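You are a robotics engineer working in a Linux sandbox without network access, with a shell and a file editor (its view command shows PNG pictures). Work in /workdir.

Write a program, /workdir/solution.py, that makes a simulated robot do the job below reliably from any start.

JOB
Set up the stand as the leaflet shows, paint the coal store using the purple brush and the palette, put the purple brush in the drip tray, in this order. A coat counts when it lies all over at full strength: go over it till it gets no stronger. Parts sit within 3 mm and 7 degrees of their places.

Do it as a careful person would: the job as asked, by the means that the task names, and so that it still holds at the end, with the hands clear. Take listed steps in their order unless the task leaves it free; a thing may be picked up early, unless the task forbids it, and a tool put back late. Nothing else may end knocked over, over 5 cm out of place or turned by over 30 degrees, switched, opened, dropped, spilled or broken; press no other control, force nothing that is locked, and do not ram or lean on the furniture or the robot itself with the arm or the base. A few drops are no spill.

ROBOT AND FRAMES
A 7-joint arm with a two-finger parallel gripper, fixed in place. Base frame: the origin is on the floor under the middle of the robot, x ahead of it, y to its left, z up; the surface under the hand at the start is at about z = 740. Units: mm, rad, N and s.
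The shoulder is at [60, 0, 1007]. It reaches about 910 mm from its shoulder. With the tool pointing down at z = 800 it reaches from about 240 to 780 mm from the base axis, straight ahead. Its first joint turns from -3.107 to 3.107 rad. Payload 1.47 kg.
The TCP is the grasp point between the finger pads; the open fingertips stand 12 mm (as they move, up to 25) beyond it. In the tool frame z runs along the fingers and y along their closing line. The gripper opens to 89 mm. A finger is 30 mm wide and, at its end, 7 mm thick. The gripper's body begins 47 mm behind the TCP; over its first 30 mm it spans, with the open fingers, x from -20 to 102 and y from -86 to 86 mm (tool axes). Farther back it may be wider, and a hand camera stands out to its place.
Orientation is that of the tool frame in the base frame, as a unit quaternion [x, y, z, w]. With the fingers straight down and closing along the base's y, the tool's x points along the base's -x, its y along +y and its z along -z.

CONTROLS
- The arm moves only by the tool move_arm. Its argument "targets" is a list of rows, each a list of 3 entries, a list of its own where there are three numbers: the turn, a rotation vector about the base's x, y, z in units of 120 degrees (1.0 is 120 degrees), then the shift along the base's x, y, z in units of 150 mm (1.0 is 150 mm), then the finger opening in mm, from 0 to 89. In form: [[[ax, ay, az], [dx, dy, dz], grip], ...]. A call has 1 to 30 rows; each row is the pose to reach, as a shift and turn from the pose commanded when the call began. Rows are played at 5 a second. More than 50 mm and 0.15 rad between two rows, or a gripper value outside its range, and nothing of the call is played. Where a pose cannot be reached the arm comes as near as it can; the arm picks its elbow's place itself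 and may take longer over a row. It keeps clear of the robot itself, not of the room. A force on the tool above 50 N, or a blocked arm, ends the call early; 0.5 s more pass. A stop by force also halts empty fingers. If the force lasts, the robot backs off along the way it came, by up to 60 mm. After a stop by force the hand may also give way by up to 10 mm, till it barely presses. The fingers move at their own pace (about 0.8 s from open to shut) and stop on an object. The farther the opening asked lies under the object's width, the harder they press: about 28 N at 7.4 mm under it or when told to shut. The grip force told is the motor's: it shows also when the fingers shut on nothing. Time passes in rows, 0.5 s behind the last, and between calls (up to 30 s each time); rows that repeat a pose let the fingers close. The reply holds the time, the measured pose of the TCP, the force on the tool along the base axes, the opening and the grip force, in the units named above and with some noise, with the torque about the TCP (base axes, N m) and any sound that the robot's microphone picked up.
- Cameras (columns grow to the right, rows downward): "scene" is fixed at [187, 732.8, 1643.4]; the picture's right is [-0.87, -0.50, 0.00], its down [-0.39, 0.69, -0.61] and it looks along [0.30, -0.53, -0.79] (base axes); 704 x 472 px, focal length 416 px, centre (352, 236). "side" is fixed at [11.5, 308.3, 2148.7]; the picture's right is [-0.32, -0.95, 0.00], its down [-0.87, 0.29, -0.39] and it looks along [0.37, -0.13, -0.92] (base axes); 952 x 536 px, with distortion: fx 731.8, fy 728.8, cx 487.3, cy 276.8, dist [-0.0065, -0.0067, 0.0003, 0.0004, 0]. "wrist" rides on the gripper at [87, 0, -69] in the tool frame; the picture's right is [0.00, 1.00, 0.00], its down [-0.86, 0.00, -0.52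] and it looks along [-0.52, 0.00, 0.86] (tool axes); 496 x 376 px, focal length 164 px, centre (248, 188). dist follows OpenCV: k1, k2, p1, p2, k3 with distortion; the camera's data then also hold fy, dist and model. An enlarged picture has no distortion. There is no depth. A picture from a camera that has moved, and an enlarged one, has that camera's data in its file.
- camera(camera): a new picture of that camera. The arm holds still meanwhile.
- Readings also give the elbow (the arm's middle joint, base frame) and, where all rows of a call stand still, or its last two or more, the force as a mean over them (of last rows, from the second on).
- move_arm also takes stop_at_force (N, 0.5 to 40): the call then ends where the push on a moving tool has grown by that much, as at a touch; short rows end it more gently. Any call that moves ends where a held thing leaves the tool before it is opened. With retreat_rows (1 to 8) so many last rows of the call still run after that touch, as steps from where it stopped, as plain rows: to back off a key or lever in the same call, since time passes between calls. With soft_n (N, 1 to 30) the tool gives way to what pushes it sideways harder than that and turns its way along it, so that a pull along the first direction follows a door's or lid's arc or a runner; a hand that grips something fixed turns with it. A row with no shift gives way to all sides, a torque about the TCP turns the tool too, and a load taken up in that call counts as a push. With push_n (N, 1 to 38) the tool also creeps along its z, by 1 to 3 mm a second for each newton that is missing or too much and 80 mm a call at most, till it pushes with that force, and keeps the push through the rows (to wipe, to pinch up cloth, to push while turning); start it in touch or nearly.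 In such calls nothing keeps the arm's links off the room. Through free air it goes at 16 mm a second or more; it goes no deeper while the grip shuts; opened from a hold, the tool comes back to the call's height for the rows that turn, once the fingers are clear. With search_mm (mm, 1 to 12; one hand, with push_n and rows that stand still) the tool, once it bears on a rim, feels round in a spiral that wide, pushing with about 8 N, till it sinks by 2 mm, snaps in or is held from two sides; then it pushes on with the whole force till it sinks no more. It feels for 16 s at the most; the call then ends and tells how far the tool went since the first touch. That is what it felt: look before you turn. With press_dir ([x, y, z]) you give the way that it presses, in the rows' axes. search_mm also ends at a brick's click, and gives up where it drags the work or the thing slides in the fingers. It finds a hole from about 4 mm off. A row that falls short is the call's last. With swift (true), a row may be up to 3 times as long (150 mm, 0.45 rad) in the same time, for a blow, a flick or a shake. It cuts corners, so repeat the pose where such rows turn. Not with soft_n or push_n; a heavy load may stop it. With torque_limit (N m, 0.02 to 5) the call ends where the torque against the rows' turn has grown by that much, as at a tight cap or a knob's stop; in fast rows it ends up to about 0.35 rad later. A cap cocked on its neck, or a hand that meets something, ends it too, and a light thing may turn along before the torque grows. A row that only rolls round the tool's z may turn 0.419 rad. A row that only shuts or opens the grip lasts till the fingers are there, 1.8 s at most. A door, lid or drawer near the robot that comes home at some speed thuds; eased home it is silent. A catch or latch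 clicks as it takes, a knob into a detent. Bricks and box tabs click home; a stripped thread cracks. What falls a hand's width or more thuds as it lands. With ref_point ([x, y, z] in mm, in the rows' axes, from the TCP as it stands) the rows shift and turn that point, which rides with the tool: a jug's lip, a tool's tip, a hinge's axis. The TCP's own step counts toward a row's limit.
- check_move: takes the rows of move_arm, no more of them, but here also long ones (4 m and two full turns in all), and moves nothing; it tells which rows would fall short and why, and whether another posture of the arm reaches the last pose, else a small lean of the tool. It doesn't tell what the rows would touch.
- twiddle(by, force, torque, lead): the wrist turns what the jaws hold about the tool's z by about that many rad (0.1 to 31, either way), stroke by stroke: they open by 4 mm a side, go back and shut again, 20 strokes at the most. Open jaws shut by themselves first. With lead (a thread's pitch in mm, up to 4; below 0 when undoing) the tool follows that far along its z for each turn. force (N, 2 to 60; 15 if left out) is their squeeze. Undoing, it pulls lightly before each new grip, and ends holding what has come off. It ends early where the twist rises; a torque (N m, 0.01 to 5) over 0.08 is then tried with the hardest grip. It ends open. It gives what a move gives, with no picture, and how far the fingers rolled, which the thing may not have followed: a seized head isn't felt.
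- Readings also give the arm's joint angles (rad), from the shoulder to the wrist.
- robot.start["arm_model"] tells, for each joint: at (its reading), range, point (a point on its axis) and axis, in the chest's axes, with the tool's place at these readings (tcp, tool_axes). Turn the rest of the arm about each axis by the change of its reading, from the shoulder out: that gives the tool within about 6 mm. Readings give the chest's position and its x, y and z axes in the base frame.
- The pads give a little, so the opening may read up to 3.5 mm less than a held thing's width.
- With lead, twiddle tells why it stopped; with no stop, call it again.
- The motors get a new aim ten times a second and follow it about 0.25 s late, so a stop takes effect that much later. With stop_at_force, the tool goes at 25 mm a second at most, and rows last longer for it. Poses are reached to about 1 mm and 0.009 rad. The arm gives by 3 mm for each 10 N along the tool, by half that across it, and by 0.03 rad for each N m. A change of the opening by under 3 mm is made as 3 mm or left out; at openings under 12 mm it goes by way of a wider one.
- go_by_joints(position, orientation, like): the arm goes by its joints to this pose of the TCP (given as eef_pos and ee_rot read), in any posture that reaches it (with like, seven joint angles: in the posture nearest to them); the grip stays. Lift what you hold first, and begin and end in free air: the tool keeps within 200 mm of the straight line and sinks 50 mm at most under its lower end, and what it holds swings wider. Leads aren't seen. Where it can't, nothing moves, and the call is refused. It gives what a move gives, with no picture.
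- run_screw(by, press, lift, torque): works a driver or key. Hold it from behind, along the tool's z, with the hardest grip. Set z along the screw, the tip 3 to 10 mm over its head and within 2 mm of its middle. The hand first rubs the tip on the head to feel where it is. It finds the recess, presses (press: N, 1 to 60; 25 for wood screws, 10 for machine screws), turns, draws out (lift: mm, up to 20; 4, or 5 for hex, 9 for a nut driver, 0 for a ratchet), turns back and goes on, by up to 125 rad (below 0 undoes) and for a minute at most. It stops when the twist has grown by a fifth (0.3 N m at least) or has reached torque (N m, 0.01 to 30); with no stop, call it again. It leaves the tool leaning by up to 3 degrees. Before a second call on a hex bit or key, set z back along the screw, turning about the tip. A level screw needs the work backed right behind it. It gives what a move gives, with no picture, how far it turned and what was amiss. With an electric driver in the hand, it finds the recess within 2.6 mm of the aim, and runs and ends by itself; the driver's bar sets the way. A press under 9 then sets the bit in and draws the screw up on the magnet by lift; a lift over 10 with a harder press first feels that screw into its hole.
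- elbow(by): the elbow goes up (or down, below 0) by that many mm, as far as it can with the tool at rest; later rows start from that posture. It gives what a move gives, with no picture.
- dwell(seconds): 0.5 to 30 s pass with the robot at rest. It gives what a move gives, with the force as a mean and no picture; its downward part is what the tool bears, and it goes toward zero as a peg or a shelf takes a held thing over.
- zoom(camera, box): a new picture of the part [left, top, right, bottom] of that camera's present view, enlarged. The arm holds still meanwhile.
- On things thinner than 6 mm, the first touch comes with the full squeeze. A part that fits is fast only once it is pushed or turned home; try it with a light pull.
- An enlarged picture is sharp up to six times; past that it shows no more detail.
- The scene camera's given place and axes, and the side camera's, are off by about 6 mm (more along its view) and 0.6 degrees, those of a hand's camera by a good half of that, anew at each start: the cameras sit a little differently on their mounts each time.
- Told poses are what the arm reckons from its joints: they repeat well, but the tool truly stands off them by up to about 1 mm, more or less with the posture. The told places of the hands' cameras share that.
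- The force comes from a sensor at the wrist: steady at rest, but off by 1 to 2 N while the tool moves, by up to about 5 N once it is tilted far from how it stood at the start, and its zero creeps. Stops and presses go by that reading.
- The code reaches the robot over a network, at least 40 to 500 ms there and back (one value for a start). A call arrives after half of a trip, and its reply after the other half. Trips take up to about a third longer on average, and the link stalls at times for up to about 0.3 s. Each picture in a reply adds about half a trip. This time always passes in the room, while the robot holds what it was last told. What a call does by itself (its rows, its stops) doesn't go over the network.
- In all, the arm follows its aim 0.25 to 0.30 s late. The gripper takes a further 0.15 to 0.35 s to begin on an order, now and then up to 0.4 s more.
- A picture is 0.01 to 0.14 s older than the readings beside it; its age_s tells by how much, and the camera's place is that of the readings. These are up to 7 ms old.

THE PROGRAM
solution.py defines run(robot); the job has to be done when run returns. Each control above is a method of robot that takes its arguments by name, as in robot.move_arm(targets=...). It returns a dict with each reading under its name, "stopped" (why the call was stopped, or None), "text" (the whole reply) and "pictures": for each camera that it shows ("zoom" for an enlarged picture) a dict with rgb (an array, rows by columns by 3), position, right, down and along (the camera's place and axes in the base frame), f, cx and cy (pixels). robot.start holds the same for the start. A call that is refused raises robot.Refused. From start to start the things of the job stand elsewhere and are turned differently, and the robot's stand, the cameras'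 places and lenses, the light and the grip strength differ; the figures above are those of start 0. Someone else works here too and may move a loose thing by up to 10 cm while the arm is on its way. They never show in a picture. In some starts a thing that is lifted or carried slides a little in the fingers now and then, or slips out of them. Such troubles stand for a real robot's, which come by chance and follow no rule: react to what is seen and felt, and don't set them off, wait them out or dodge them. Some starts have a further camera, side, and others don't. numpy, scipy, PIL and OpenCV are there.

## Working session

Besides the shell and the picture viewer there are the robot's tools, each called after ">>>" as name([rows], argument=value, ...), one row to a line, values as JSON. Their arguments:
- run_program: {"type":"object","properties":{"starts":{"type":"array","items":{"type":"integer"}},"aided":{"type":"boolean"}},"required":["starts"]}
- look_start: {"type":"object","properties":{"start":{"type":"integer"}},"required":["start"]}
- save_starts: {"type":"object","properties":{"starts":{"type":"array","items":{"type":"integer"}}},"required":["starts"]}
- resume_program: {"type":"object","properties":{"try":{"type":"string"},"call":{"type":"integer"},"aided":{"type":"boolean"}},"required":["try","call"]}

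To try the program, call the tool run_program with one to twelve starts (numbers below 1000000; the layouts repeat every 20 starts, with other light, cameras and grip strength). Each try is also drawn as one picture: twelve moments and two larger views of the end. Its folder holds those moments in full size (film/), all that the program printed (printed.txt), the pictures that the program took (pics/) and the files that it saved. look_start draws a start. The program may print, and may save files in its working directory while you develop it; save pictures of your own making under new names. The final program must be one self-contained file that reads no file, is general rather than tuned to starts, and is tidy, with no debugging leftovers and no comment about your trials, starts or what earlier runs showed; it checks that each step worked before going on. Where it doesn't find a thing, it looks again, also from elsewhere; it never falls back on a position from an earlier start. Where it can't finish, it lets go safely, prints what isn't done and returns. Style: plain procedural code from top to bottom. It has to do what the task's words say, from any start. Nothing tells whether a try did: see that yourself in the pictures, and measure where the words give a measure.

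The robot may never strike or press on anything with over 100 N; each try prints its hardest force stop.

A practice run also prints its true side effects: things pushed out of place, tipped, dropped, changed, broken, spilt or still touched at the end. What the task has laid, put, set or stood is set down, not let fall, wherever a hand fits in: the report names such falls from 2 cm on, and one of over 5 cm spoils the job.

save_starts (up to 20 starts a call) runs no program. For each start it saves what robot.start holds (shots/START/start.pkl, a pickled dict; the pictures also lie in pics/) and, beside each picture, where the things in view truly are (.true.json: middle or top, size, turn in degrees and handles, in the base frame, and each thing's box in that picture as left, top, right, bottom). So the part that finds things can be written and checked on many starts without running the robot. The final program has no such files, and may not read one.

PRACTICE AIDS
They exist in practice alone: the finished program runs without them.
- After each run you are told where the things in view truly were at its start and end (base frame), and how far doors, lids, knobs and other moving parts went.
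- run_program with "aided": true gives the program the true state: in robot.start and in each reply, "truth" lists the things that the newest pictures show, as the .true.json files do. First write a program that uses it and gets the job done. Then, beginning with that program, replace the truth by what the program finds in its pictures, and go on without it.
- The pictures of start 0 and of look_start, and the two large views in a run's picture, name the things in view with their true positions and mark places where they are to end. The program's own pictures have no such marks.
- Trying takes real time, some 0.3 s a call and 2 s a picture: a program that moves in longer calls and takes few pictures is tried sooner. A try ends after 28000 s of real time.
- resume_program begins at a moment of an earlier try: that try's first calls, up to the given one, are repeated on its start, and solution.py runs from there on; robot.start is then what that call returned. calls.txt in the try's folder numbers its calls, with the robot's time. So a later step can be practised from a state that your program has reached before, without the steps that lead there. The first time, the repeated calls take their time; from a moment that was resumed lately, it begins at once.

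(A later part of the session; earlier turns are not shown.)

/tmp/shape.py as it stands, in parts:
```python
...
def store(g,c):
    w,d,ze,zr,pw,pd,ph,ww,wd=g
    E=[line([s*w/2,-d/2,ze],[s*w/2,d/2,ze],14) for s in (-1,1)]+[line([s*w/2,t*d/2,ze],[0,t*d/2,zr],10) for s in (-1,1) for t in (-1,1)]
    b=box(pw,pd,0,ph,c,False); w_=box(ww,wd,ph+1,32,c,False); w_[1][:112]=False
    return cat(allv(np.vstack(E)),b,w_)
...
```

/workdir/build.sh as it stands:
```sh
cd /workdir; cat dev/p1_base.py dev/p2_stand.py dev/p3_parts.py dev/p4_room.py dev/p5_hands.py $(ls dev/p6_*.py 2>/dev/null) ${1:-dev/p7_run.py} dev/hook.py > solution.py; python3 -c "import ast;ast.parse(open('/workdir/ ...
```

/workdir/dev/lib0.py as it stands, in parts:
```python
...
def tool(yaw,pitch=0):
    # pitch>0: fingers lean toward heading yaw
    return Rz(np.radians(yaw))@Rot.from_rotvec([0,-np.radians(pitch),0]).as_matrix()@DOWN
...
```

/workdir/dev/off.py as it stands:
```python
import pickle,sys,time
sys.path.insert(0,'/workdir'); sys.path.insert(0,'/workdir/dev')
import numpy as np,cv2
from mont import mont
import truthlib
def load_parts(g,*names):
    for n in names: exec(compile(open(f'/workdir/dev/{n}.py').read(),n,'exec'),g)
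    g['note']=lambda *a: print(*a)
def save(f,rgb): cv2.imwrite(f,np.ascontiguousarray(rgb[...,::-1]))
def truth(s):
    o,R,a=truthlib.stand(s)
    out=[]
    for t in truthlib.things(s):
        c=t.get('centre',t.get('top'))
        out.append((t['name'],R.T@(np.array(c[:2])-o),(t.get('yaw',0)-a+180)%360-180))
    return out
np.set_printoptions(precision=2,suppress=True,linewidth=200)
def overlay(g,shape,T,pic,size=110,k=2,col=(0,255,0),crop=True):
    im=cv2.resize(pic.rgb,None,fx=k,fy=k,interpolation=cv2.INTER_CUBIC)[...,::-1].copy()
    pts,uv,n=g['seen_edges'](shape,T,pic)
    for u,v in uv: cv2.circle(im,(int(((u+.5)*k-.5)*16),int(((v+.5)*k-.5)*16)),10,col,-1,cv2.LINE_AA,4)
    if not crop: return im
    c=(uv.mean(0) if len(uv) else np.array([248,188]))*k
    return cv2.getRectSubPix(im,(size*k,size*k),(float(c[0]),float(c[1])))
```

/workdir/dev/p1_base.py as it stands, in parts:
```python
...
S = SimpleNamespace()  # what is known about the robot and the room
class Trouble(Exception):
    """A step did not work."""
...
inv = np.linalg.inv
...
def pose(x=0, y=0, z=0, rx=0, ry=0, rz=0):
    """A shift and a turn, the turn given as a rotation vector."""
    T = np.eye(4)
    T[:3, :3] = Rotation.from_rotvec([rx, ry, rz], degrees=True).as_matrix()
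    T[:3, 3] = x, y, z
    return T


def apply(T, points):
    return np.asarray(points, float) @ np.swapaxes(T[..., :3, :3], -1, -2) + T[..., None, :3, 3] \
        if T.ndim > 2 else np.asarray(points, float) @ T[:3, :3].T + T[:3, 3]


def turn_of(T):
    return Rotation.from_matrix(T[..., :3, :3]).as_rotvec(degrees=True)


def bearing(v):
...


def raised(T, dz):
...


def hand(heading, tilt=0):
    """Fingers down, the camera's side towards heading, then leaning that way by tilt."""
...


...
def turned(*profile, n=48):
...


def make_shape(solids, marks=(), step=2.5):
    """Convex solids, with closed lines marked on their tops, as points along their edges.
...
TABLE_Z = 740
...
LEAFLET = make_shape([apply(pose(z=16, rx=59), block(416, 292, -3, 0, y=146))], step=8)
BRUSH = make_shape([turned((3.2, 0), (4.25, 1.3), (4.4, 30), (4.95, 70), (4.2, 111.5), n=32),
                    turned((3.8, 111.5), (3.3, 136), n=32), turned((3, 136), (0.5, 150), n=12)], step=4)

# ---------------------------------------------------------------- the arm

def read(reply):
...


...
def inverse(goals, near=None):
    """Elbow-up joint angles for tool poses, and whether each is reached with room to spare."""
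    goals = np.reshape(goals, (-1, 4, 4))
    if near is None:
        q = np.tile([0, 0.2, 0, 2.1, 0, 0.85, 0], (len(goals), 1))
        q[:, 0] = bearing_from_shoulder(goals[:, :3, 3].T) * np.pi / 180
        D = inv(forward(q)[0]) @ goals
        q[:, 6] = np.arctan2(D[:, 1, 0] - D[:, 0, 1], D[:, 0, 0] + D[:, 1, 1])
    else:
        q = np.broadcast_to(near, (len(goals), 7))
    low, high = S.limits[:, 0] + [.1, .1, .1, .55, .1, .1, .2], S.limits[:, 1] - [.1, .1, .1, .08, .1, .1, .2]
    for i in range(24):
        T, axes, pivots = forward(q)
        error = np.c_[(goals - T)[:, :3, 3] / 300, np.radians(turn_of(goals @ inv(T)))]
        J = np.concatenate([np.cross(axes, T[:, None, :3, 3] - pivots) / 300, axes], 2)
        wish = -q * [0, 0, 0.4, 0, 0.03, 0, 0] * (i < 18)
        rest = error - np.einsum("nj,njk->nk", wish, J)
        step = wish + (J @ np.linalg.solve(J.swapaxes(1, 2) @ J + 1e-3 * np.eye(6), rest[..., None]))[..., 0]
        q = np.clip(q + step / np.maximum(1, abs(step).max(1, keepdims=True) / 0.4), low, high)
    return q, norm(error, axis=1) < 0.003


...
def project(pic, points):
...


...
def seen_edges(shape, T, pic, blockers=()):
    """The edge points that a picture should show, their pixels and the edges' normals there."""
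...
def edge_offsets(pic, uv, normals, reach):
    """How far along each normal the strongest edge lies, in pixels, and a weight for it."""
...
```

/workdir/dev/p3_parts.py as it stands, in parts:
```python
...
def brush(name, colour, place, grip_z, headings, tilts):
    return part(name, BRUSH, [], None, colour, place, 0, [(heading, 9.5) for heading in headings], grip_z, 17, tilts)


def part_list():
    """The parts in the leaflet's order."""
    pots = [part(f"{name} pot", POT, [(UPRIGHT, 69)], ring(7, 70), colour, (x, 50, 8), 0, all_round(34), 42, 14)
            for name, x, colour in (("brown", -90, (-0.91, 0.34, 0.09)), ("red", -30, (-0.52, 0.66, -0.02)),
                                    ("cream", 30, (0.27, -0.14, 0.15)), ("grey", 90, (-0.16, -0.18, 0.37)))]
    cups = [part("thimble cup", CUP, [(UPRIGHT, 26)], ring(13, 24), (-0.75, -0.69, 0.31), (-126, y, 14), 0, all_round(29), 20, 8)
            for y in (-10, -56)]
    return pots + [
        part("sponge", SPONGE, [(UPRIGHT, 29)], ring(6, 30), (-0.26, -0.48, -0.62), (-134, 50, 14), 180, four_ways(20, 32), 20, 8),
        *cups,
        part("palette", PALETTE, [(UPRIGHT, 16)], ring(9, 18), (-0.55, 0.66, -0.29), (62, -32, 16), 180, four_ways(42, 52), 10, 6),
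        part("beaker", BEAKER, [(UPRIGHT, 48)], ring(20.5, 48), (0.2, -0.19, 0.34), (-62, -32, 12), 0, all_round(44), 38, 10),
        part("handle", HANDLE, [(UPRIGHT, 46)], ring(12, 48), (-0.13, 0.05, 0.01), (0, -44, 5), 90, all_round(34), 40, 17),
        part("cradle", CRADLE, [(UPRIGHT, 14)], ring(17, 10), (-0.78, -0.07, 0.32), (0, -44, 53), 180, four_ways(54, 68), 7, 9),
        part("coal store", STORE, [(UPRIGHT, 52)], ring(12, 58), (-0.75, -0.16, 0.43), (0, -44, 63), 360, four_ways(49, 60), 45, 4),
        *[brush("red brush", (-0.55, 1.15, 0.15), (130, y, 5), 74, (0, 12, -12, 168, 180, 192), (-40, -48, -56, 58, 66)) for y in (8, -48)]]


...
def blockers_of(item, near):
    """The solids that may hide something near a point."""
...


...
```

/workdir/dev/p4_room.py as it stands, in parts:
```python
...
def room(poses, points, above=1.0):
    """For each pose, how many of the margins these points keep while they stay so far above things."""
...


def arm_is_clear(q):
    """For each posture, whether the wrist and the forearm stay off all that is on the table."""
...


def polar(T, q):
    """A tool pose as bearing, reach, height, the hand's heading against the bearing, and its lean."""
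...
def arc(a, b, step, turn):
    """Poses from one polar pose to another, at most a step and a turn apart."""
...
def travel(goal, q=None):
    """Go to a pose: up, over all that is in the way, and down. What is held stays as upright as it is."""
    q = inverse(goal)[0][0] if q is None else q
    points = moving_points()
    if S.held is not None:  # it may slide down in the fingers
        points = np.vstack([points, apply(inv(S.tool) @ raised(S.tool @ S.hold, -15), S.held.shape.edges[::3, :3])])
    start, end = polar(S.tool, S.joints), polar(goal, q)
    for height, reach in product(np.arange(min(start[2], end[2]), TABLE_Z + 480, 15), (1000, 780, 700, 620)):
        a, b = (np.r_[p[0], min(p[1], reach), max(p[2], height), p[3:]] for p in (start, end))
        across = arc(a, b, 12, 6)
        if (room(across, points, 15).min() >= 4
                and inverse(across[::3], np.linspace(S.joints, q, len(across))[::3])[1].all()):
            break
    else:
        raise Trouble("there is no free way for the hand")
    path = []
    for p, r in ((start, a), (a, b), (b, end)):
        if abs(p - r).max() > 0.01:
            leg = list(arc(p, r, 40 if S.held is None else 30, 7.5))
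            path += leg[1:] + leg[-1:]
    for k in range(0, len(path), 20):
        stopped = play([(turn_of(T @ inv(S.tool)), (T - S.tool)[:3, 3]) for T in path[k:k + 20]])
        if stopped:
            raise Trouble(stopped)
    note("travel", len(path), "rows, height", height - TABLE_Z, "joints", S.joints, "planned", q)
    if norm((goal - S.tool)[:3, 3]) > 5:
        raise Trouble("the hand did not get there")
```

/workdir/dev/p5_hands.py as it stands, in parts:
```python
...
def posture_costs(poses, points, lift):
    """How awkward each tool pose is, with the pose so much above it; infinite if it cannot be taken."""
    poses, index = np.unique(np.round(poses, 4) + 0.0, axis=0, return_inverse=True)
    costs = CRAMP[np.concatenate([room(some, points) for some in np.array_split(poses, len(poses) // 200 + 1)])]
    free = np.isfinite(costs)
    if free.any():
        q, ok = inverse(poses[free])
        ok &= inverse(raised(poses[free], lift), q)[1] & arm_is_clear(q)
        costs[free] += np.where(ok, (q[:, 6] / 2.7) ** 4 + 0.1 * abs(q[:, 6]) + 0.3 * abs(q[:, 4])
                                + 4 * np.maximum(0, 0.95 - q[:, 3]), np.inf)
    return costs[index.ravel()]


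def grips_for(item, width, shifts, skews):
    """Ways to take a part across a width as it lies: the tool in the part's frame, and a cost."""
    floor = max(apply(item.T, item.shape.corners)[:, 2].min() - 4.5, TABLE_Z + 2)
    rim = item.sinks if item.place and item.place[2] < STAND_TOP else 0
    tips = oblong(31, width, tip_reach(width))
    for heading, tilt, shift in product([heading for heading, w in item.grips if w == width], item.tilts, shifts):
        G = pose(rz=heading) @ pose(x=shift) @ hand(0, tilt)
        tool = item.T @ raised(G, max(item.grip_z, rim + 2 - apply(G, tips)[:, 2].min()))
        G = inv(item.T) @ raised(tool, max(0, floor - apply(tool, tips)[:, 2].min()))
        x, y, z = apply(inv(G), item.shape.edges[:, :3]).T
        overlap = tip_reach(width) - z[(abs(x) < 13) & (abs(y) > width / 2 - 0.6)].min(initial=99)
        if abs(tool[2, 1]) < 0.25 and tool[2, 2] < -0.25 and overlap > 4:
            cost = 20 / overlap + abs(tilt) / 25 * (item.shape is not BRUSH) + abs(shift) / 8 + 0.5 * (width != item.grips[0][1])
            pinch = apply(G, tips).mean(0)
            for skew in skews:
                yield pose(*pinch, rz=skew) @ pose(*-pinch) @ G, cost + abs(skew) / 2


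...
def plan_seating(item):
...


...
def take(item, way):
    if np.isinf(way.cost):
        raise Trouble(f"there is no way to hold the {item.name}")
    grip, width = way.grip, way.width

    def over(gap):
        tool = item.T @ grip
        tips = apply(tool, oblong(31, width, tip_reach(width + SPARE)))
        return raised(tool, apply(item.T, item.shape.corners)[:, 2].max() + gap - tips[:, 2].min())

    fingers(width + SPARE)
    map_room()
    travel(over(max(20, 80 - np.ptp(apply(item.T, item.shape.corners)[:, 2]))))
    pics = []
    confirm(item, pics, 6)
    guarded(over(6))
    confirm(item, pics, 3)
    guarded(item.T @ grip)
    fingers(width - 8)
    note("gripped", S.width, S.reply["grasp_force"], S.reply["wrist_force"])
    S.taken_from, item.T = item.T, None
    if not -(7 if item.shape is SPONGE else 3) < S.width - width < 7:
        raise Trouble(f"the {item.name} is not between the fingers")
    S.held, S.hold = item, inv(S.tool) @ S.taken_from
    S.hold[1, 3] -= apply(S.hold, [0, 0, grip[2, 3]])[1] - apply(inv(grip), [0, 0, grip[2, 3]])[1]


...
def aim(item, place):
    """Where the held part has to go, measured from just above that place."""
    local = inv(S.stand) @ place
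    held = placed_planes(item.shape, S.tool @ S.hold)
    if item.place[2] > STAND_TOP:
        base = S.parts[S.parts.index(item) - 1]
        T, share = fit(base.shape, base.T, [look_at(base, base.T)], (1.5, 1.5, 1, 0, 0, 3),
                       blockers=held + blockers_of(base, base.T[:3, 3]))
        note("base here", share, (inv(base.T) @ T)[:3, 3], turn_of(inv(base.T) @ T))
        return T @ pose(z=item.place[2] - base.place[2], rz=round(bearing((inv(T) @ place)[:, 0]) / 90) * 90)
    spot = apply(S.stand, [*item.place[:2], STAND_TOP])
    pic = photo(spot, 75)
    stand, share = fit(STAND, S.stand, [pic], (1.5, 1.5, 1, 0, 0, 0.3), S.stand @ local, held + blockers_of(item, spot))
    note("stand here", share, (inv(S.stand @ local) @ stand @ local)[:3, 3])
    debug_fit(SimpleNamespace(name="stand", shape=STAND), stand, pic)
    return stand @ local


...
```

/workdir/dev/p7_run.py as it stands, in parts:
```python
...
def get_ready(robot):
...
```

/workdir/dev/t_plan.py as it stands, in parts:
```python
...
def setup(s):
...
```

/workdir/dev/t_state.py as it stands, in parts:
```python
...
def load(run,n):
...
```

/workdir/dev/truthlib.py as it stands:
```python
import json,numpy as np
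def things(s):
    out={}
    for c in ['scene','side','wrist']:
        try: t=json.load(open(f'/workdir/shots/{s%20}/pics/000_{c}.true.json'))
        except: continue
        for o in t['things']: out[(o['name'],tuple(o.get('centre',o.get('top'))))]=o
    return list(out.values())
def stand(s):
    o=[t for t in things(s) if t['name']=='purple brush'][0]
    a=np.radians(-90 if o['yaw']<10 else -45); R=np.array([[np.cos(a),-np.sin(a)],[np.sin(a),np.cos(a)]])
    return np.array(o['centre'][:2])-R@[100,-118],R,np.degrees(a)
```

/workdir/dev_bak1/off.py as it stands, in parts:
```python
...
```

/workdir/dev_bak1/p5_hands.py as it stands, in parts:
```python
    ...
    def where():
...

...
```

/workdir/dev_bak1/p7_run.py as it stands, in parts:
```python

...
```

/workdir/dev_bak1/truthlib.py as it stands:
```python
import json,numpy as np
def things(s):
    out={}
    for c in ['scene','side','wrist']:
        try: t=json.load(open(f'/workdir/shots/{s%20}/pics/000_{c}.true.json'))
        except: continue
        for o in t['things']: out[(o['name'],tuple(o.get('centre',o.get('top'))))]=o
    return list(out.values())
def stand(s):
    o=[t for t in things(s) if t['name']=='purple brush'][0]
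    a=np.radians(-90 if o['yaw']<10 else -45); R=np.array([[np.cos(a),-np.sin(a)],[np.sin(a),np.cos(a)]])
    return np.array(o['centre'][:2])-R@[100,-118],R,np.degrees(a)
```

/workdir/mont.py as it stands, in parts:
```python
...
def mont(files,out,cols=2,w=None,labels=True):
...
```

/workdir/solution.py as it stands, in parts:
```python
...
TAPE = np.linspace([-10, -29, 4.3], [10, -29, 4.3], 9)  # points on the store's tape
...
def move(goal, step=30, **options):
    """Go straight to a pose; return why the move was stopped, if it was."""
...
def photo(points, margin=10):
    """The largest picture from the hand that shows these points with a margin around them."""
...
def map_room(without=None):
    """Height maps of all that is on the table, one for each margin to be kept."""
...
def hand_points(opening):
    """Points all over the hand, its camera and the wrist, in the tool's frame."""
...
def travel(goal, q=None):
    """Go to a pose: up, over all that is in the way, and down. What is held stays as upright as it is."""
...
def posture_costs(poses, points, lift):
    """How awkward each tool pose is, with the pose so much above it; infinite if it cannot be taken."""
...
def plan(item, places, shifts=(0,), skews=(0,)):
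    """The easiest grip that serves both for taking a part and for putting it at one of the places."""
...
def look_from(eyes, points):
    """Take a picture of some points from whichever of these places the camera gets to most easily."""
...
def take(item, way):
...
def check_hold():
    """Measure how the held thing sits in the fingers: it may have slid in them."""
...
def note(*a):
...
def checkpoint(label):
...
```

View /workdir/tmp_m.png

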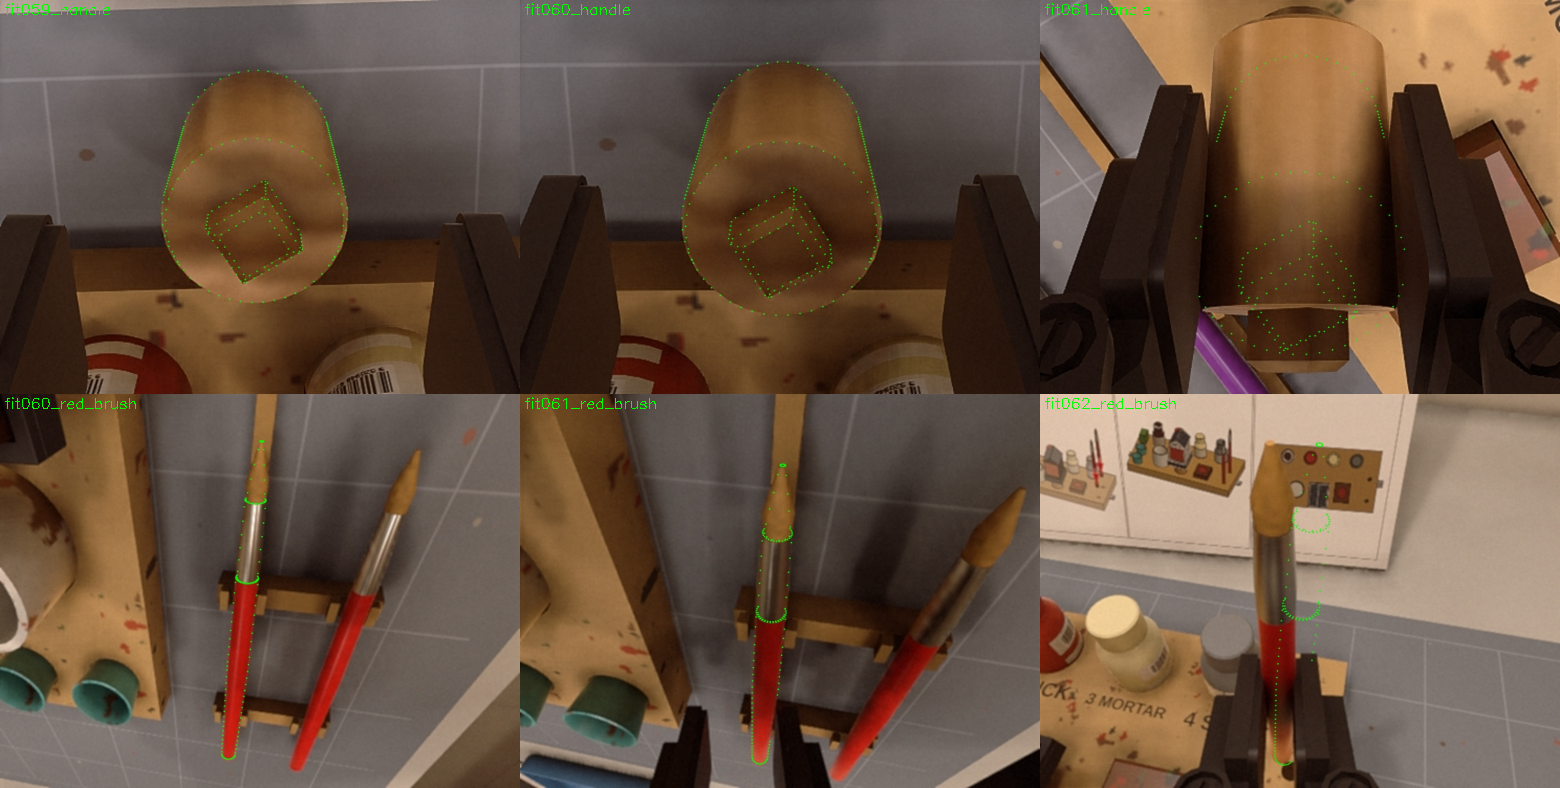

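```bash
cd /workdir/dev && python3 - <<'EOF'
p='p4_room.py'; s=open(p).read()
a=s.index("    start, end = polar(S.tool"); b=s.index("    for k in range(0, len(path), 20):")
s=s[:a]+'''    ends = polar(S.tool, S.joints), polar(goal, q)
    for height, reach in product(np.arange(min(ends[0][2], ends[1][2]), TABLE_Z + 480, 15), (1000, 780, 700, 620)):
        a, b = (np.r_[p[0], min(p[1], reach), max(p[2], height), p[3:]] for p in ends)
        up, down = (np.r_[p[:2], top[2] if p[1] <= reach else min(top[2], p[2] + 60), p[3:]] for p, top in zip(ends, (a, b)))
        stops = ends[0], up, a, b, down, ends[1]
        across = np.vstack([arc(p, r, 12, 6) for p, r in zip(stops[1:4], stops[2:5])])
        if room(across, points, 15).min() >= 4:
            postures, ok = inverse(across[::3], np.linspace(S.joints, q, len(across))[::3])
            if ok.all() and arm_is_clear(postures).all():
                break
    else:
        raise Trouble("there is no free way for the hand")
    path = []
    for p, r in zip(stops, stops[1:]):
        if abs(p - r).max() > 0.01:
            leg = list(arc(p, r, 40 if S.held is None else 30, 7.5))
            path += leg[1:] + leg[-1:]
'''+s[b:]
open(p,'w').write(s)
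p='p1_base.py'; s=open(p).read()
s=s.replace("S.limits[:, 0] + [.1, .1, .1, .55, .1, .1, .2], S.limits[:, 1] - [.1, .1, .1, .08, .1, .1, .2]","np.maximum(S.limits[:, 0] + 0.2, [-3, -3, -3, 0.5, -2.4, 0.12, -3]), S.limits[:, 1] - [.1, .1, .1, .08, .65, .1, .2]")
open(p,'w').write(s)
p='p5_hands.py'; s=open(p).read()
s=s.replace("+ 4 * np.maximum(0, 0.95 - q[:, 3]), np.inf)","+ 4 * np.maximum(0, 0.95 - q[:, 3]) + 8 * np.maximum(0, 0.55 - q[:, 5]), np.inf)")
s=s.replace("held + blockers_of(item, spot))","held + blockers_of(item, spot)[:-1])")
open(p,'w').write(s)
EOF
cat t_shape.py; python3 - <<'EOF'
from t_plan import *
import t_plan
for s in (0,2,3,5,11,12,13,15):
    setup(s); print(s, round(bearing(S.stand[:,0])), end=' ')
    for it in S.parts[:-2]: it.T=S.stand@pose(*it.place)
    t_plan.note=lambda *a:None
    for it in S.parts[-2:]:
        w=plan_seating(it)
        print(f'| {w.cost:.1f} toolz',(inv(S.stand)@it.T@w.grip)[:3,2],'cam up' if (it.T@w.grip)[2,0]>0 else 'cam dn', 'yaw',round(bearing((inv(S.stand)@w.place)[:,0])),inverse(it.T@w.grip)[0][0][4:],inverse(w.place@w.grip)[0][0][4:],end=' ')
        it.T=w.place
    print()
EOF
```

```text
from off import *
import glob
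from scipy.spatial import cKDTree
load_parts(globals(),'p1_base','p2_stand','p3_parts')
def bevel(w,d,z0,z1,c0,c1):
    return np.vstack([oblong(w-2*c0,d-2*c0,z0),block(w,d,z0+c0,z1-c1),oblong(w-2*c1,d-2*c1,z1)])
M={
'pot':(dict(c0=1.5,r=17,z1=44,r2=16,z2=48,r3=13,z3=52,rc=13,c1=1.5,top=70),
   lambda c0,r,z1,r2,z2,r3,z3,rc,c1,top: make_shape([turned((r-c0,0),(r,c0),(r,z1),(r2,z2),(r3,z3)),turned((rc,z3),(rc,top-c1),(rc-c1,top))])),
'cup':(dict(r0=12.5,r1=15,top=26,ri=13.9), lambda r0,r1,top,ri: make_shape([turned((r0,0),(r1,top))],[ring(ri,top)])),
'beaker':(dict(c0=1,r=22,top=48,ri=19,c1=0.5), lambda c0,r,top,ri,c1: make_shape([turned((r-c0,0),(r,c0),(r,top-c1),(r-c1,top))],[ring(ri,top)])),
'sponge':(dict(w=20,d=32,top=30,c0=1.5,c1=1.5), lambda w,d,top,c0,c1: make_shape([bevel(w,d,0,top,c0,c1)])),
'handle':(dict(c0=1.5,r=17,z1=45,r1=16,top=48,p=12,pt=57,c1=1.5), lambda c0,r,z1,r1,top,p,pt,c1: make_shape([turned((r-c0,0),(r,c0),(r,z1),(r1,top)),np.vstack([block(p,p,top,pt-c1),oblong(p-2*c1,p-2*c1,pt)])],step=1.5)),
'palette':(dict(w=42,d=52,top=16,c0=1.5,r=12.9,zb=18), lambda w,d,top,c0,r,zb: make_shape([np.vstack([oblong(w-2*c0,d-2*c0,0),block(w,d,c0,top)])],[ring(r,zb)])),
'cradle':(dict(w=54,d=68,top=14,wi=47.4,di=61.4,h=13,zf=10), lambda w,d,top,wi,di,h,zf: make_shape([block(w,d,0,top)],[oblong(wi,di,top),oblong(h,h,zf)])),
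'store':(dict(w0=46,d0=58,z0=7,w=44,d=57,we=49,de=60,ze=50.3,zr=67.4), lambda w0,d0,z0,w,d,we,de,ze,zr: make_shape([block(w0,d0,0,z0),block(w,d,z0,ze),np.vstack([oblong(we,de,ze),oblong(.2,de,zr)])])),
}
def groups(key):
    G=[]
    for run in sorted(glob.glob('/workdir/runs/01[2-9]_*')):
        ds=[pickle.load(open(f,'rb')) for f in sorted(glob.glob(run+'/fit*.pkl'))]
        for a,b,c in zip(ds,ds[1:],ds[2:]):
            if key in a['name'] and a['name']==b['name']==c['name'] and not a['held'] and not b['held'] and c['held']:
                T=b['T'].copy(); T[2,3]=b['stand'][2,3]; G.append([T,[a['pic'],b['pic']],0])
                if key!='sponge': G.append([b['T']@pose(z=0),[c['pic']],1]); G[-1][0][:3,3]=c['T'][:3,3]; G[-1][0][:3,:3]=pose(rz=bearing(c['T'][:,0]))[:3,:3]
    return G
if __name__=='__main__':
  for key in sys.argv[1:]:
    p0,f=M[key]; names=list(p0); p=np.array(list(p0.values()),float); P0=p.copy(); G=groups(key)
    for reach in (3,3,2,2,2,2):
        sh=f(*p); tree=cKDTree(sh.edges[:,:3]); D=[]
        for k in range(len(p)):
            e=f(*(p+0.01*np.eye(len(p))[k])).edges[:,:3]; d,i=cKDTree(e).query(sh.edges[:,:3]); D.append(np.where(d[:,None]<0.03,e[i]-sh.edges[:,:3],0))
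        rows=[];off=[];W=[]
        for g,(T,pics,held) in enumerate(G):
            for pic in pics:
                pts,uv,n=seen_edges(sh,T,pic); o,w=edge_offsets(pic,uv,n,reach); loc=apply(inv(T),pts); i=tree.query(loc)[1]
                J=np.zeros((len(pts),len(p)+4*len(G)))
                for k in range(len(p)): J[:,k]=((project(pic,apply(T,loc+D[k][i]))-uv)*n).sum(1)/0.01
                for k,dx in enumerate([pose(x=.01),pose(y=.01),pose(z=.01),pose(rz=.01)]): J[:,len(p)+4*g+k]=((project(pic,apply(T@dx,loc))-uv)*n).sum(1)/0.01
                rows.append(J);off.append(o);W.append(w)
        J=np.vstack(rows);off=np.concatenate(off);W=np.concatenate(W)
        pri=np.r_[[2000 if n in('top','pt') else 20 for n in names],np.concatenate([[1,1,1 if h else 300,1 if key in('sponge','handle','palette','cradle','store') else 1e6] for _,_,h in G])]
        x0=np.r_[p-P0,np.concatenate([[0,0,0 if h else T[2,3]-740,0] for T,_,h in G])]; dx=np.zeros(J.shape[1])
        for _ in range(8):
            w=W/(1+((off-J@dx)/(0.3*reach))**2); dx=np.linalg.solve(J.T*w@J+np.diag(pri),J.T*w@off-pri*x0)
        p=p+dx[:len(p)]
        for g in range(len(G)): a=dx[len(p)+4*g:][:4]; G[g][0]=G[g][0]@pose(*a[:3],rz=a[3])
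    print(key,len(G),{n:round(v,2) for n,v in zip(names,p)},'share',np.mean(W*(abs(off-J@dx)<1.2)).round(2),'z',np.array([T[2,3]-740 for T,_,h in G if not h]))
    sh=f(*p); mont([overlay(globals(),sh,T,pic,crop=False) for T,pics,h in G[-4:] for pic in pics[-1:]],f'/workdir/sv/shape_{key}.png',2,992)
0 -90 | 4.1 toolz [-0.56 -0.17 -0.81] cam up yaw 180 [ 1.09  0.65 -1.8 ] [1.26 1.02 0.75] | 5.9 toolz [-0.53 -0.   -0.85] cam dn yaw 180 [1.11 0.46 1.23] [ 1.12  1.18 -2.49] 
2 -45 | 4.0 toolz [-0.67  0.   -0.74] cam up yaw -150 [ 1.16  0.82 -2.59] [0.42 1.84 0.54] | 4.8 toolz [-0.53  0.18 -0.83] cam dn yaw 165 [1.34 0.54 0.42] [ 0.75  1.5  -2.56] 
3 -45 | 3.9 toolz [-0.67  0.   -0.74] cam up yaw 180 [ 1.06  0.86 -2.45] [0.68 1.57 0.91] | 4.5 toolz [-0.53  0.18 -0.83] cam dn yaw 165 [1.15 0.58 0.59] [ 0.8   1.57 -2.38] 
5 -45 | 4.0 toolz [-0.77 -0.13 -0.63] cam up yaw 165 [ 0.72  1.29 -2.35] [0.67 1.3  1.12] | 4.3 toolz [-0.53  0.18 -0.83] cam dn yaw 150 [0.91 0.76 0.49] [ 0.81  1.63 -2.26] 
11 -90 | 4.4 toolz [-0.77 -0.13 -0.63] cam up yaw 75 [ 1.83  0.64 -2.27] [-1.22  0.68 -0.94] | 7.6 toolz [-0.53 -0.   -0.85] cam dn yaw 60 [1.26 0.27 1.35] [-1.35  1.05  2.59] 
12 -90 | 4.3 toolz [-0.56 -0.17 -0.81] cam up yaw 180 [ 1.33  0.55 -1.91] [1.33 1.01 0.6 ] | 6.9 toolz [-0.53 -0.   -0.85] cam dn yaw 180 [1.41 0.36 1.07] [ 1.15  1.15 -2.63] 
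13 -45 | 4.0 toolz [-0.77 -0.13 -0.63] cam up yaw 180 [ 0.81  1.19 -2.4 ] [0.62 1.37 0.91] | 4.5 toolz [-0.53  0.18 -0.83] cam dn yaw 165 [1.05 0.68 0.44] [ 0.69  1.74 -2.42] 
15 -45 | 4.0 toolz [-0.77 -0.13 -0.63] cam up yaw 150 [ 0.73  1.34 -2.27] [0.75 1.07 1.31] | 4.2 toolz [-0.41  0.19 -0.89] cam dn yaw 135 [0.77 0.64 0.7 ] [ 1.06  1.45 -2.22] 
```

```bash
cd /workdir/dev && cat > t_shape_b.py <<'EOF'
from off import *
import glob
from scipy.spatial import cKDTree
load_parts(globals(),'p1_base','p2_stand','p3_parts')
p0=dict(r0=3.2,ra=4.25,rb=4.4,rc=4.95,zc=70,rd=4.2,zd=111.5,re=3.8,rf=3.5,zf=133,rg=3.9,zg=138,rh=2.2,zh=145,ri=0.5,top=150)
def f(r0,ra,rb,rc,zc,rd,zd,re,rf,zf,rg,zg,rh,zh,ri,top):
    return make_shape([turned((r0,0),(ra,1.3),(rb,30),(rc,zc),(rd,zd),n=32),turned((re,zd),(rf,zf),n=32),turned((rf,zf),(rg,zg),(rh,zh),(ri,top),n=16)],step=2)
ds=[pickle.load(open(g,'rb')) for g in sorted(glob.glob('/workdir/runs/017_start0/fit*.pkl'))]
ds=[d for d in ds if 'brush' in d['name']]
G=[]
for a,b,c in zip(ds[0::3],ds[1::3],ds[2::3]):
    G.append([b['T'],[a['pic'],b['pic']],0])
    grip=pose(-19.9,0,74)@hand(0,66); G.append([c['pic'].tool@inv(grip),[c['pic']],1])
names=list(p0); p=np.array(list(p0.values()),float); P0=p.copy()
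for reach in (8,6,4,3,3,2,2,2):
    sh=f(*p); tree=cKDTree(sh.edges[:,:3]); D=[]
    for k in range(len(p)):
        e=f(*(p+0.01*np.eye(len(p))[k])).edges[:,:3]; d,i=cKDTree(e).query(sh.edges[:,:3]); D.append(np.where(d[:,None]<0.03,e[i]-sh.edges[:,:3],0))
    rows=[];off=[];W=[]
    for g,(T,pics,held) in enumerate(G):
        for pic in pics:
            pts,uv,n=seen_edges(sh,T,pic); o,w=edge_offsets(pic,uv,n,reach if held else min(reach,3)); loc=apply(inv(T),pts); i=tree.query(loc)[1]
            J=np.zeros((len(pts),len(p)+5*len(G)))
            for k in range(len(p)): J[:,k]=((project(pic,apply(T,loc+D[k][i]))-uv)*n).sum(1)/0.01
            for k,dx in enumerate([pose(x=.01),pose(y=.01),pose(z=.01),pose(z=70,rx=.01)@pose(z=-70),pose(z=70,ry=.01)@pose(z=-70)]): J[:,len(p)+5*g+k]=((project(pic,apply(T@dx,loc))-uv)*n).sum(1)/0.01
            rows.append(J);off.append(o);W.append(w)
    J=np.vstack(rows);off=np.concatenate(off);W=np.concatenate(W)
    pri=np.r_[[2000 if n in('top',) else 10 if n[0]=='r' else 1 for n in names],np.tile([30,5,5,5,30],len(G))]
    x0=np.r_[p-P0,np.zeros(5*len(G))]; dx=np.zeros(J.shape[1])
    for _ in range(8):
        w=W/(1+((off-J@dx)/(0.3*reach))**2); dx=np.linalg.solve(J.T*w@J+np.diag(pri),J.T*w@off-pri*x0)
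    p=p+dx[:len(p)]
    for g in range(len(G)): a=dx[len(p)+5*g:][:5]; G[g][0]=G[g][0]@pose(*a[:3])@pose(z=70,rx=a[3],ry=a[4])@pose(z=-70)
print({n:round(v,2) for n,v in zip(names,p)},'share',np.mean(W*(abs(off-J@dx)<1.2)).round(2))
for T,pics,h in G:
    if h: D=inv(pics[0].tool@inv(grip))@T; print('held',apply(D,[0,0,70])-[0,0,70],turn_of(D),pics[0].f)
    else: print('lying z',apply(T,[[0,0,0],[0,0,150]])[:,2])
sh=f(*p); mont([overlay(globals(),sh,T,pic,crop=False) for T,pics,h in G[-2:] for pic in pics[-1:]],'/workdir/tmp_m.png',2,800)
EOF
python3 t_shape_b.py
```

```text
{'r0': np.float64(3.2), 'ra': np.float64(4.22), 'rb': np.float64(4.4), 'rc': np.float64(4.89), 'zc': np.float64(69.86), 'rd': np.float64(4.24), 'zd': np.float64(112.38), 're': np.float64(4.31), 'rf': np.float64(3.58), 'zf': np.float64(134.42), 'rg': np.float64(3.32), 'zg': np.float64(138.27), 'rh': np.float64(2.32), 'zh': np.float64(144.82), 'ri': np.float64(0.02), 'top': np.float64(150.0)} share 0.75
lying z [756.76 756.31]
held [-0.55 -0.04  0.14] [-0.11 -0.08 -0.  ] 371.5
lying z [756.69 755.75]
held [-2.12  0.03 -0.1 ] [-0.06  0.22  0.  ] 371.7
lying z [756.68 756.04]
held [-1.87 -0.07  1.15] [-0.33 -0.17 -0.  ] 374.0
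lying z [756.6  756.11]
held [-1.33 -0.05  0.14] [-0.17  0.28  0.  ] 369.5
lying z [756.59 756.03]
held [-1.29  0.04  0.14] [0.07 0.15 0.  ] 370.2
```

View /workdir/tmp_m.png

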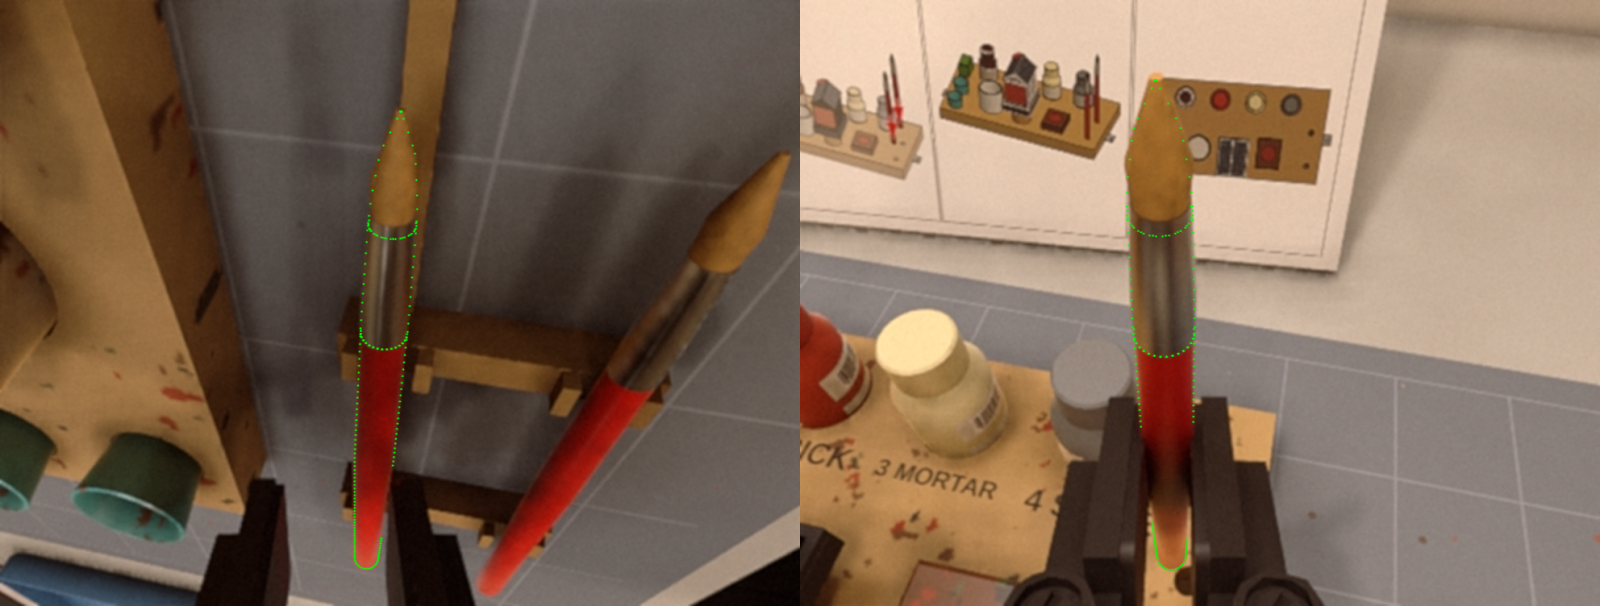

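```bash
cd /workdir/dev && python3 - <<'EOF'
p='p1_base.py'; s=open(p).read()
a=s.index("BRUSH = make_shape"); b=s.index("# ---------------------------------------------------------------- the arm")
s=s[:a]+'''BRUSH = make_shape([turned((3.2, 0), (4.2, 1.3), (4.4, 30), (4.9, 70), (4.25, 112.2), n=32), turned((4.25, 112.2), (3.4, 136), n=32),
                    turned((3.3, 136), (3.45, 139), (2.3, 145), (0.4, 150), n=16)], step=2.5)


'''+s[b:]
open(p,'w').write(s)
p='p5_hands.py'; s=open(p).read()
s=s.replace('''        G = inv(item.T) @ raised(tool, max(0, floor - apply(tool, tips)[:, 2].min()))
''','''        up = [0, 0, 1] - tool[2, 1] * tool[:3, 1]
        G = inv(item.T) @ pose(*up * max(0, floor - apply(tool, tips)[:, 2].min()) / max(up[2], 0.5)) @ tool
''')
s=s.replace("[0, 0, grip[2, 3]])[1] - apply(inv(grip), [0, 0, grip[2, 3]])[1]","[0, 0, grip[2, 3]])[1]")
open(p,'w').write(s)
EOF
cd .. && sh build.sh && echo "017_start0 276" > resume.txt
```

```text
(no output)
```

>>> resume_program(try="017_start0", call=276, aided=true)

```text
start 0: the program ran to its end; ended at 564 s after 41 calls; force stops 0; side effects: none; picture: runs/018_start0/film.png
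truly, at the start (base frame, mm): stubby brown paint pot middle [581.0, 538.0, 775.0], turned 29.0 degrees; stubby red paint pot middle [674.0, 560.0, 775.0], turned 60.0 degrees; stubby cream paint pot middle [500.0, 540.0, 775.0], turned 64.0 degrees; stubby grey paint pot middle [415.0, 519.0, 775.0], turned -157.0 degrees; thimble cup middle [434.0, 32.0, 753.0], turned -80.0 degrees; thimble cup middle [375.0, 25.0, 753.0], turned 15.0 degrees; brush washing beaker middle [389.0, 586.0, 764.0], turned -92.0 degrees; dabbing sponge middle [617.0, 459.0, 755.0], turned -121.0 degrees; wooden painting handle middle [374.0, -47.0, 768.0], turned -36.0 degrees; model cradle middle [597.0, 45.0, 747.0], turned 151.0 degrees; coal store middle [668.0, -45.0, 774.0], turned 0.0 degrees; palette middle [480.0, -59.0, 749.0], turned -62.0 degrees; red round brush middle [432.0, 372.0, 756.0], turned 1.0 degrees; red round brush middle [474.0, 372.0, 756.0], turned 1.0 degrees; purple brush middle [474.0, 166.0, 756.0], turned 1.0 degrees; drip tray top [407.0, 164.0, 744.0], turned -90.0 degrees
truly, at the end (base frame, mm): stubby brown paint pot middle [641.0, 355.0, 783.0], turned 29.0 degrees; stubby red paint pot middle [642.0, 295.0, 783.0], turned 120.0 degrees; stubby cream paint pot middle [642.0, 235.0, 783.0], turned 94.0 degrees; stubby grey paint pot middle [642.0, 175.0, 783.0], turned -171.0 degrees; thimble cup middle [536.0, 391.0, 767.0], turned 10.0 degrees; thimble cup middle [582.0, 391.0, 767.0], turned 15.0 degrees; brush washing beaker middle [560.0, 327.0, 776.0], turned -122.0 degrees; dabbing sponge middle [642.0, 400.0, 769.0], turned -90.0 degrees; wooden painting handle middle [548.0, 265.0, 773.0], turned 0.0 degrees; model cradle middle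 [548.0, 265.0, 800.0], turned -90.0 degrees; coal store middle [549.0, 265.0, 837.0], turned -90.0 degrees; palette middle [560.0, 203.0, 765.0], turned 90.0 degrees; red round brush middle [544.0, 135.0, 819.0], turned 86.0 degrees; red round brush middle [600.0, 135.0, 819.0], turned 133.0 degrees; purple brush middle [474.0, 166.0, 756.0], turned 1.0 degrees; drip tray top [407.0, 164.0, 744.0], turned -90.0 degrees
```

```bash
cd /workdir && cut -c1-200 runs/018_start0/log.txt | grep -v "fit picture"; cd runs/018_start0; python3 ../../mont.py ../../tmp_m.png 3 520 $(ls fit*.jpg | sed -n '3,5p;8,10p')
```

```text
[474.6] CHECKPOINT 276 red brush
[474.6] plan red brush 5.07 tilt -56.0 at [-19.86   0.    74.  ] width 9.5 place [130.   8.   5.] -150.0
[485.4] travel 31 rows, height 180.19 joints [-0.58  0.79  1.23  2.18 -0.53  0.4  -0.69] planned [ 0.6   0.28  0.03  2.13  0.96  0.57 -1.73]
[485.4] confirm red brush 0.8 [-0.07  1.17  1.42] [ 0.03 -0.03 -0.  ]
[488.9] confirm red brush 0.84 [-0.07  0.06 -0.05] [-0.02 -0.11  0.  ]
[492.4] gripped 9.6 27.9 [0.2, 0.3, -0.3]
[502.9] travel 38 rows, height 231.1 joints [-0.53  0.99  0.72  1.26  0.26  1.54  1.04] planned [-0.12  0.87  0.03  1.23  0.72  1.7   0.8 ]
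[502.9] hold 0.93 [0.92 0.94 0.8  0.67 0.55 0.5  0.66] [-0.11 -0.17 -0.2 ] [ 0.04 -0.03 -0.08] 9.6
[502.9] stand here 0.84 [-0.15 -0.25  0.01]
[505.9]   free [0.0, 0.5, -0.3] None
[508.4]   pressed 13.2 [-0.1, 0.1, -0.4] [0.1, 0.41, -0.31] None
[511.0]   pressed 7.0 [0.6, 1.1, 1.9] [-0.42, 0.04, 1.54] None
[513.6]   pressed 0.1 [0.3, 0.6, 2.5] [0.29, 0.65, 3.12] None
[513.6] seating [0. 0. 0.] [ 0.35 -0.05 -1.17] [ 0.02 -0.19 -0.03]
[517.0] seated 0.78 [0.04 0.04 0.04] [ 0.22  2.92 -0.  ] or 0.59 [-0.14 -0.21  5.82] [-0.29 12.51 -0.  ]
[518.3]       TRUTH red round brush [-106.47 -159.35   16.25] yaw 90.97 tilt 90 foot [750.0, 763.0]
[518.3]       TRUTH red round brush [130.61   8.54  79.25] yaw -137.03 tilt 0 foot [744.0, 894.0]
[518.3] CHECKPOINT 296 red brush
[518.3] plan red brush 3.9 tilt -40.0 at [-18.44   0.    74.  ] width 9.5 place [130. -48.   5.] 165.0
[528.9] travel 34 rows, height 208.75 joints [-0.71  0.87  1.29  2.43 -0.2   0.07 -1.07] planned [ 0.59  0.21  0.02  2.29  1.52  0.68 -2.25]
[528.9] confirm red brush 0.85 [-0.15  0.56  2.  ] [ 0.02  0.01 -0.  ]
[532.4] confirm red brush 0.87 [-0.2   0.09  0.07] [-0.01  0.   -0.  ]
[535.8] gripped 9.6 27.8 [-0.3, 0.5, 0.0]
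[548.4] travel 43 rows, height 229.0 joints [-2.12 -0.3   2.07  2.25  1.24  1.03  0.97] planned [0.01 0.15 0.01 2.27 1.03 0.81 1.07]
[548.4] hold 0.97 [0.95 0.94 0.77 0.55 0.59 0.63 0.66] [ 0.08  0.08 -0.27] [-0.03  0.02 -0.12] 9.6
[548.4] stand here 0.72 [ 0.24 -0.23 -0.02]
[551.4]   free [-0.3, 0.6, 0.2] None
[554.0]   pressed 13.1 [0.0, 0.5, -0.6] [-0.04, 0.45, -0.36] None
[556.5]   pressed 7.2 [-1.2, 0.1, 3.8] [-0.6, 0.31, 1.6] None
[559.1]   pressed 0.0 [-0.4, 0.5, 2.4] [-0.46, 0.33, 2.93] None
[559.1] seating [0. 0. 0.] [ 0.36 -0.19 -1.1 ] [ 0.18 -0.44  0.26]
[562.5] seated 0.8 [ 0.14  0.57 -0.95] [ 0.03 -0.63 -0.  ] or 0.43 [ 0.41 -1.22 -1.12] [-3.03  5.73 -0.  ]
[563.8]       TRUTH red round brush [130.58 -47.46  79.25] yaw 175.97 tilt 0 foot [744.0, 894.0]
[563.8]       TRUTH red round brush [130.61   8.54  79.25] yaw -137.03 tilt 0 foot [744.0, 894.0]
[563.8] CHECKPOINT 317 painting
```

View /workdir/tmp_m.png

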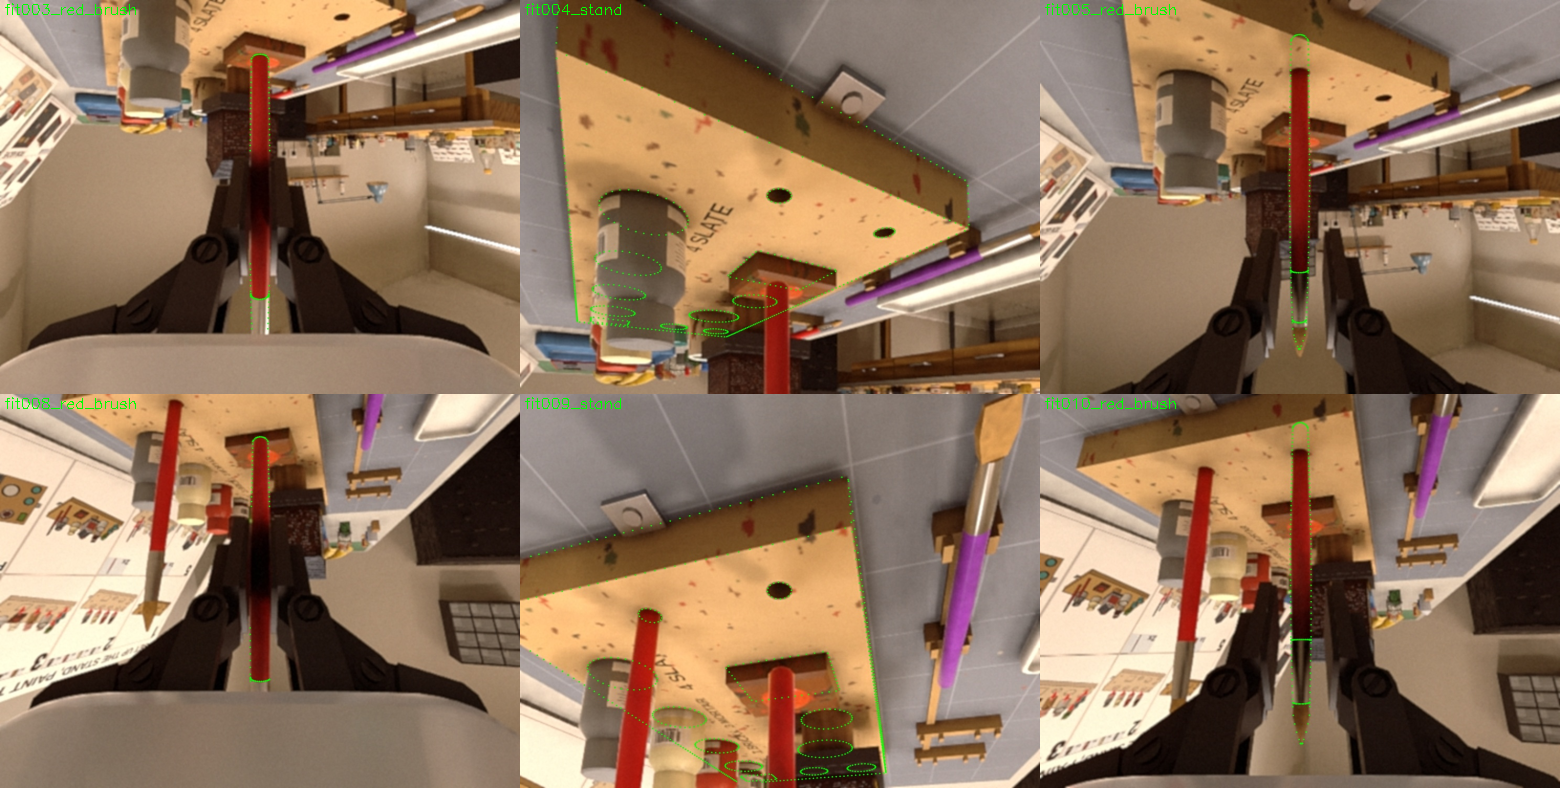

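```bash
cd /workdir/dev && sed -i 's/(130, y, 5), 74/(130, y, 4), 74/; s/grip_z, 17, tilts)/grip_z, 18, tilts)/' p3_parts.py && cat > p6_paint.py <<'EOF'

# ---------------------------------------------------------------- painting

def brush_pose(frame, tip, heading, pitch):
    """The brush with its tip at a point of a frame, pointing along heading and down by pitch."""
    return frame @ pose(*tip, rz=heading) @ pose(ry=90 + pitch) @ pose(z=-150)


def easiest(places, lift):
    """Of several places for the held thing, the one that is easiest for the arm."""
    costs = posture_costs(np.array(places) @ inv(S.hold), hand_points(int(S.width)), lift) + 0.05 * np.arange(len(places))
    note("easiest", costs)
    if np.isinf(costs.min()):
        raise Trouble(f"the {S.held.name} cannot be brought there")
    return places[costs.argmin()]
EOF
cat > x1.py <<'EOF'
exec(open('/workdir/dev/p7_run.py').read())
def snap(name, pic):
    cv2.imwrite(name + '.png', pic.rgb[..., ::-1]); pic.__dict__.pop('clear', None); pickle.dump((pic, S.store.T, S.tool @ S.hold), open(name + '.pkl', 'wb'))
def gable_photo():
    T = S.store.T
    return look_from([apply(T, [x, -y, z]) for y, z in ((150, 110), (160, 150), (190, 190)) for x in (0, 50, -50)], apply(T, np.vstack([TAPE, [[-22, -29, 47], [22, -29, 47], [0, -31, 66]]])))
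def run(robot):
    get_ready(robot)
    map_room(S.brush)
    way = plan(S.brush, [brush_pose(S.store.T, (0, -29, 8), 90, 15)])
    take(S.brush, way)
    move(raised(S.tool, 60))
    check_hold()
    snap('tip0', photo(apply(S.tool @ S.hold, [[0, 0, 130], [0, 0, 150]]), 12))
    snap('gable0', gable_photo())
    checkpoint('brush taken')
    map_room()
    dip = easiest([brush_pose(S.palette.T, (0, 0, 18), bearing((inv(S.palette.T) @ S.stand)[:, 0]) + h, p) for p in (45, 35) for h in (90, 80, 100, 70)], 30)
    travel(raised(dip, 25) @ inv(S.hold))
    for z in (10, 4, 2, 1, 0, -1, -2, -3, -4):
        st = move(raised(dip, z) @ inv(S.hold), 10, stop_at_force=3)
        read(S.robot.dwell(seconds=1))
        note('dip', z, st, apply(inv(S.palette.T) @ S.tool @ S.hold, [0, 0, 150]), S.reply['wrist_force'], S.reply.get('mean force'), S.reply['wrist_torque'], S.reply['text'][-200:] if z == 0 else '')
        snap(f'dip{10 - z:02d}', photo(apply(S.tool @ S.hold, [[0, 0, 130], [0, 0, 150]]), 18))
    move(raised(dip, 30) @ inv(S.hold))
    snap('dip99', photo(apply(S.tool @ S.hold, [[0, 0, 130], [0, 0, 150]]), 18))
    checkpoint('dipped')
EOF
cd .. && sh build.sh dev/x1.py && echo "018_start0 317" > resume.txt && sed -i 's/^exec(open.*p7_run.*$/exec(open("\/workdir\/dev\/p7_run.py").read())/' solution.py
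```

```text
(no output)
```

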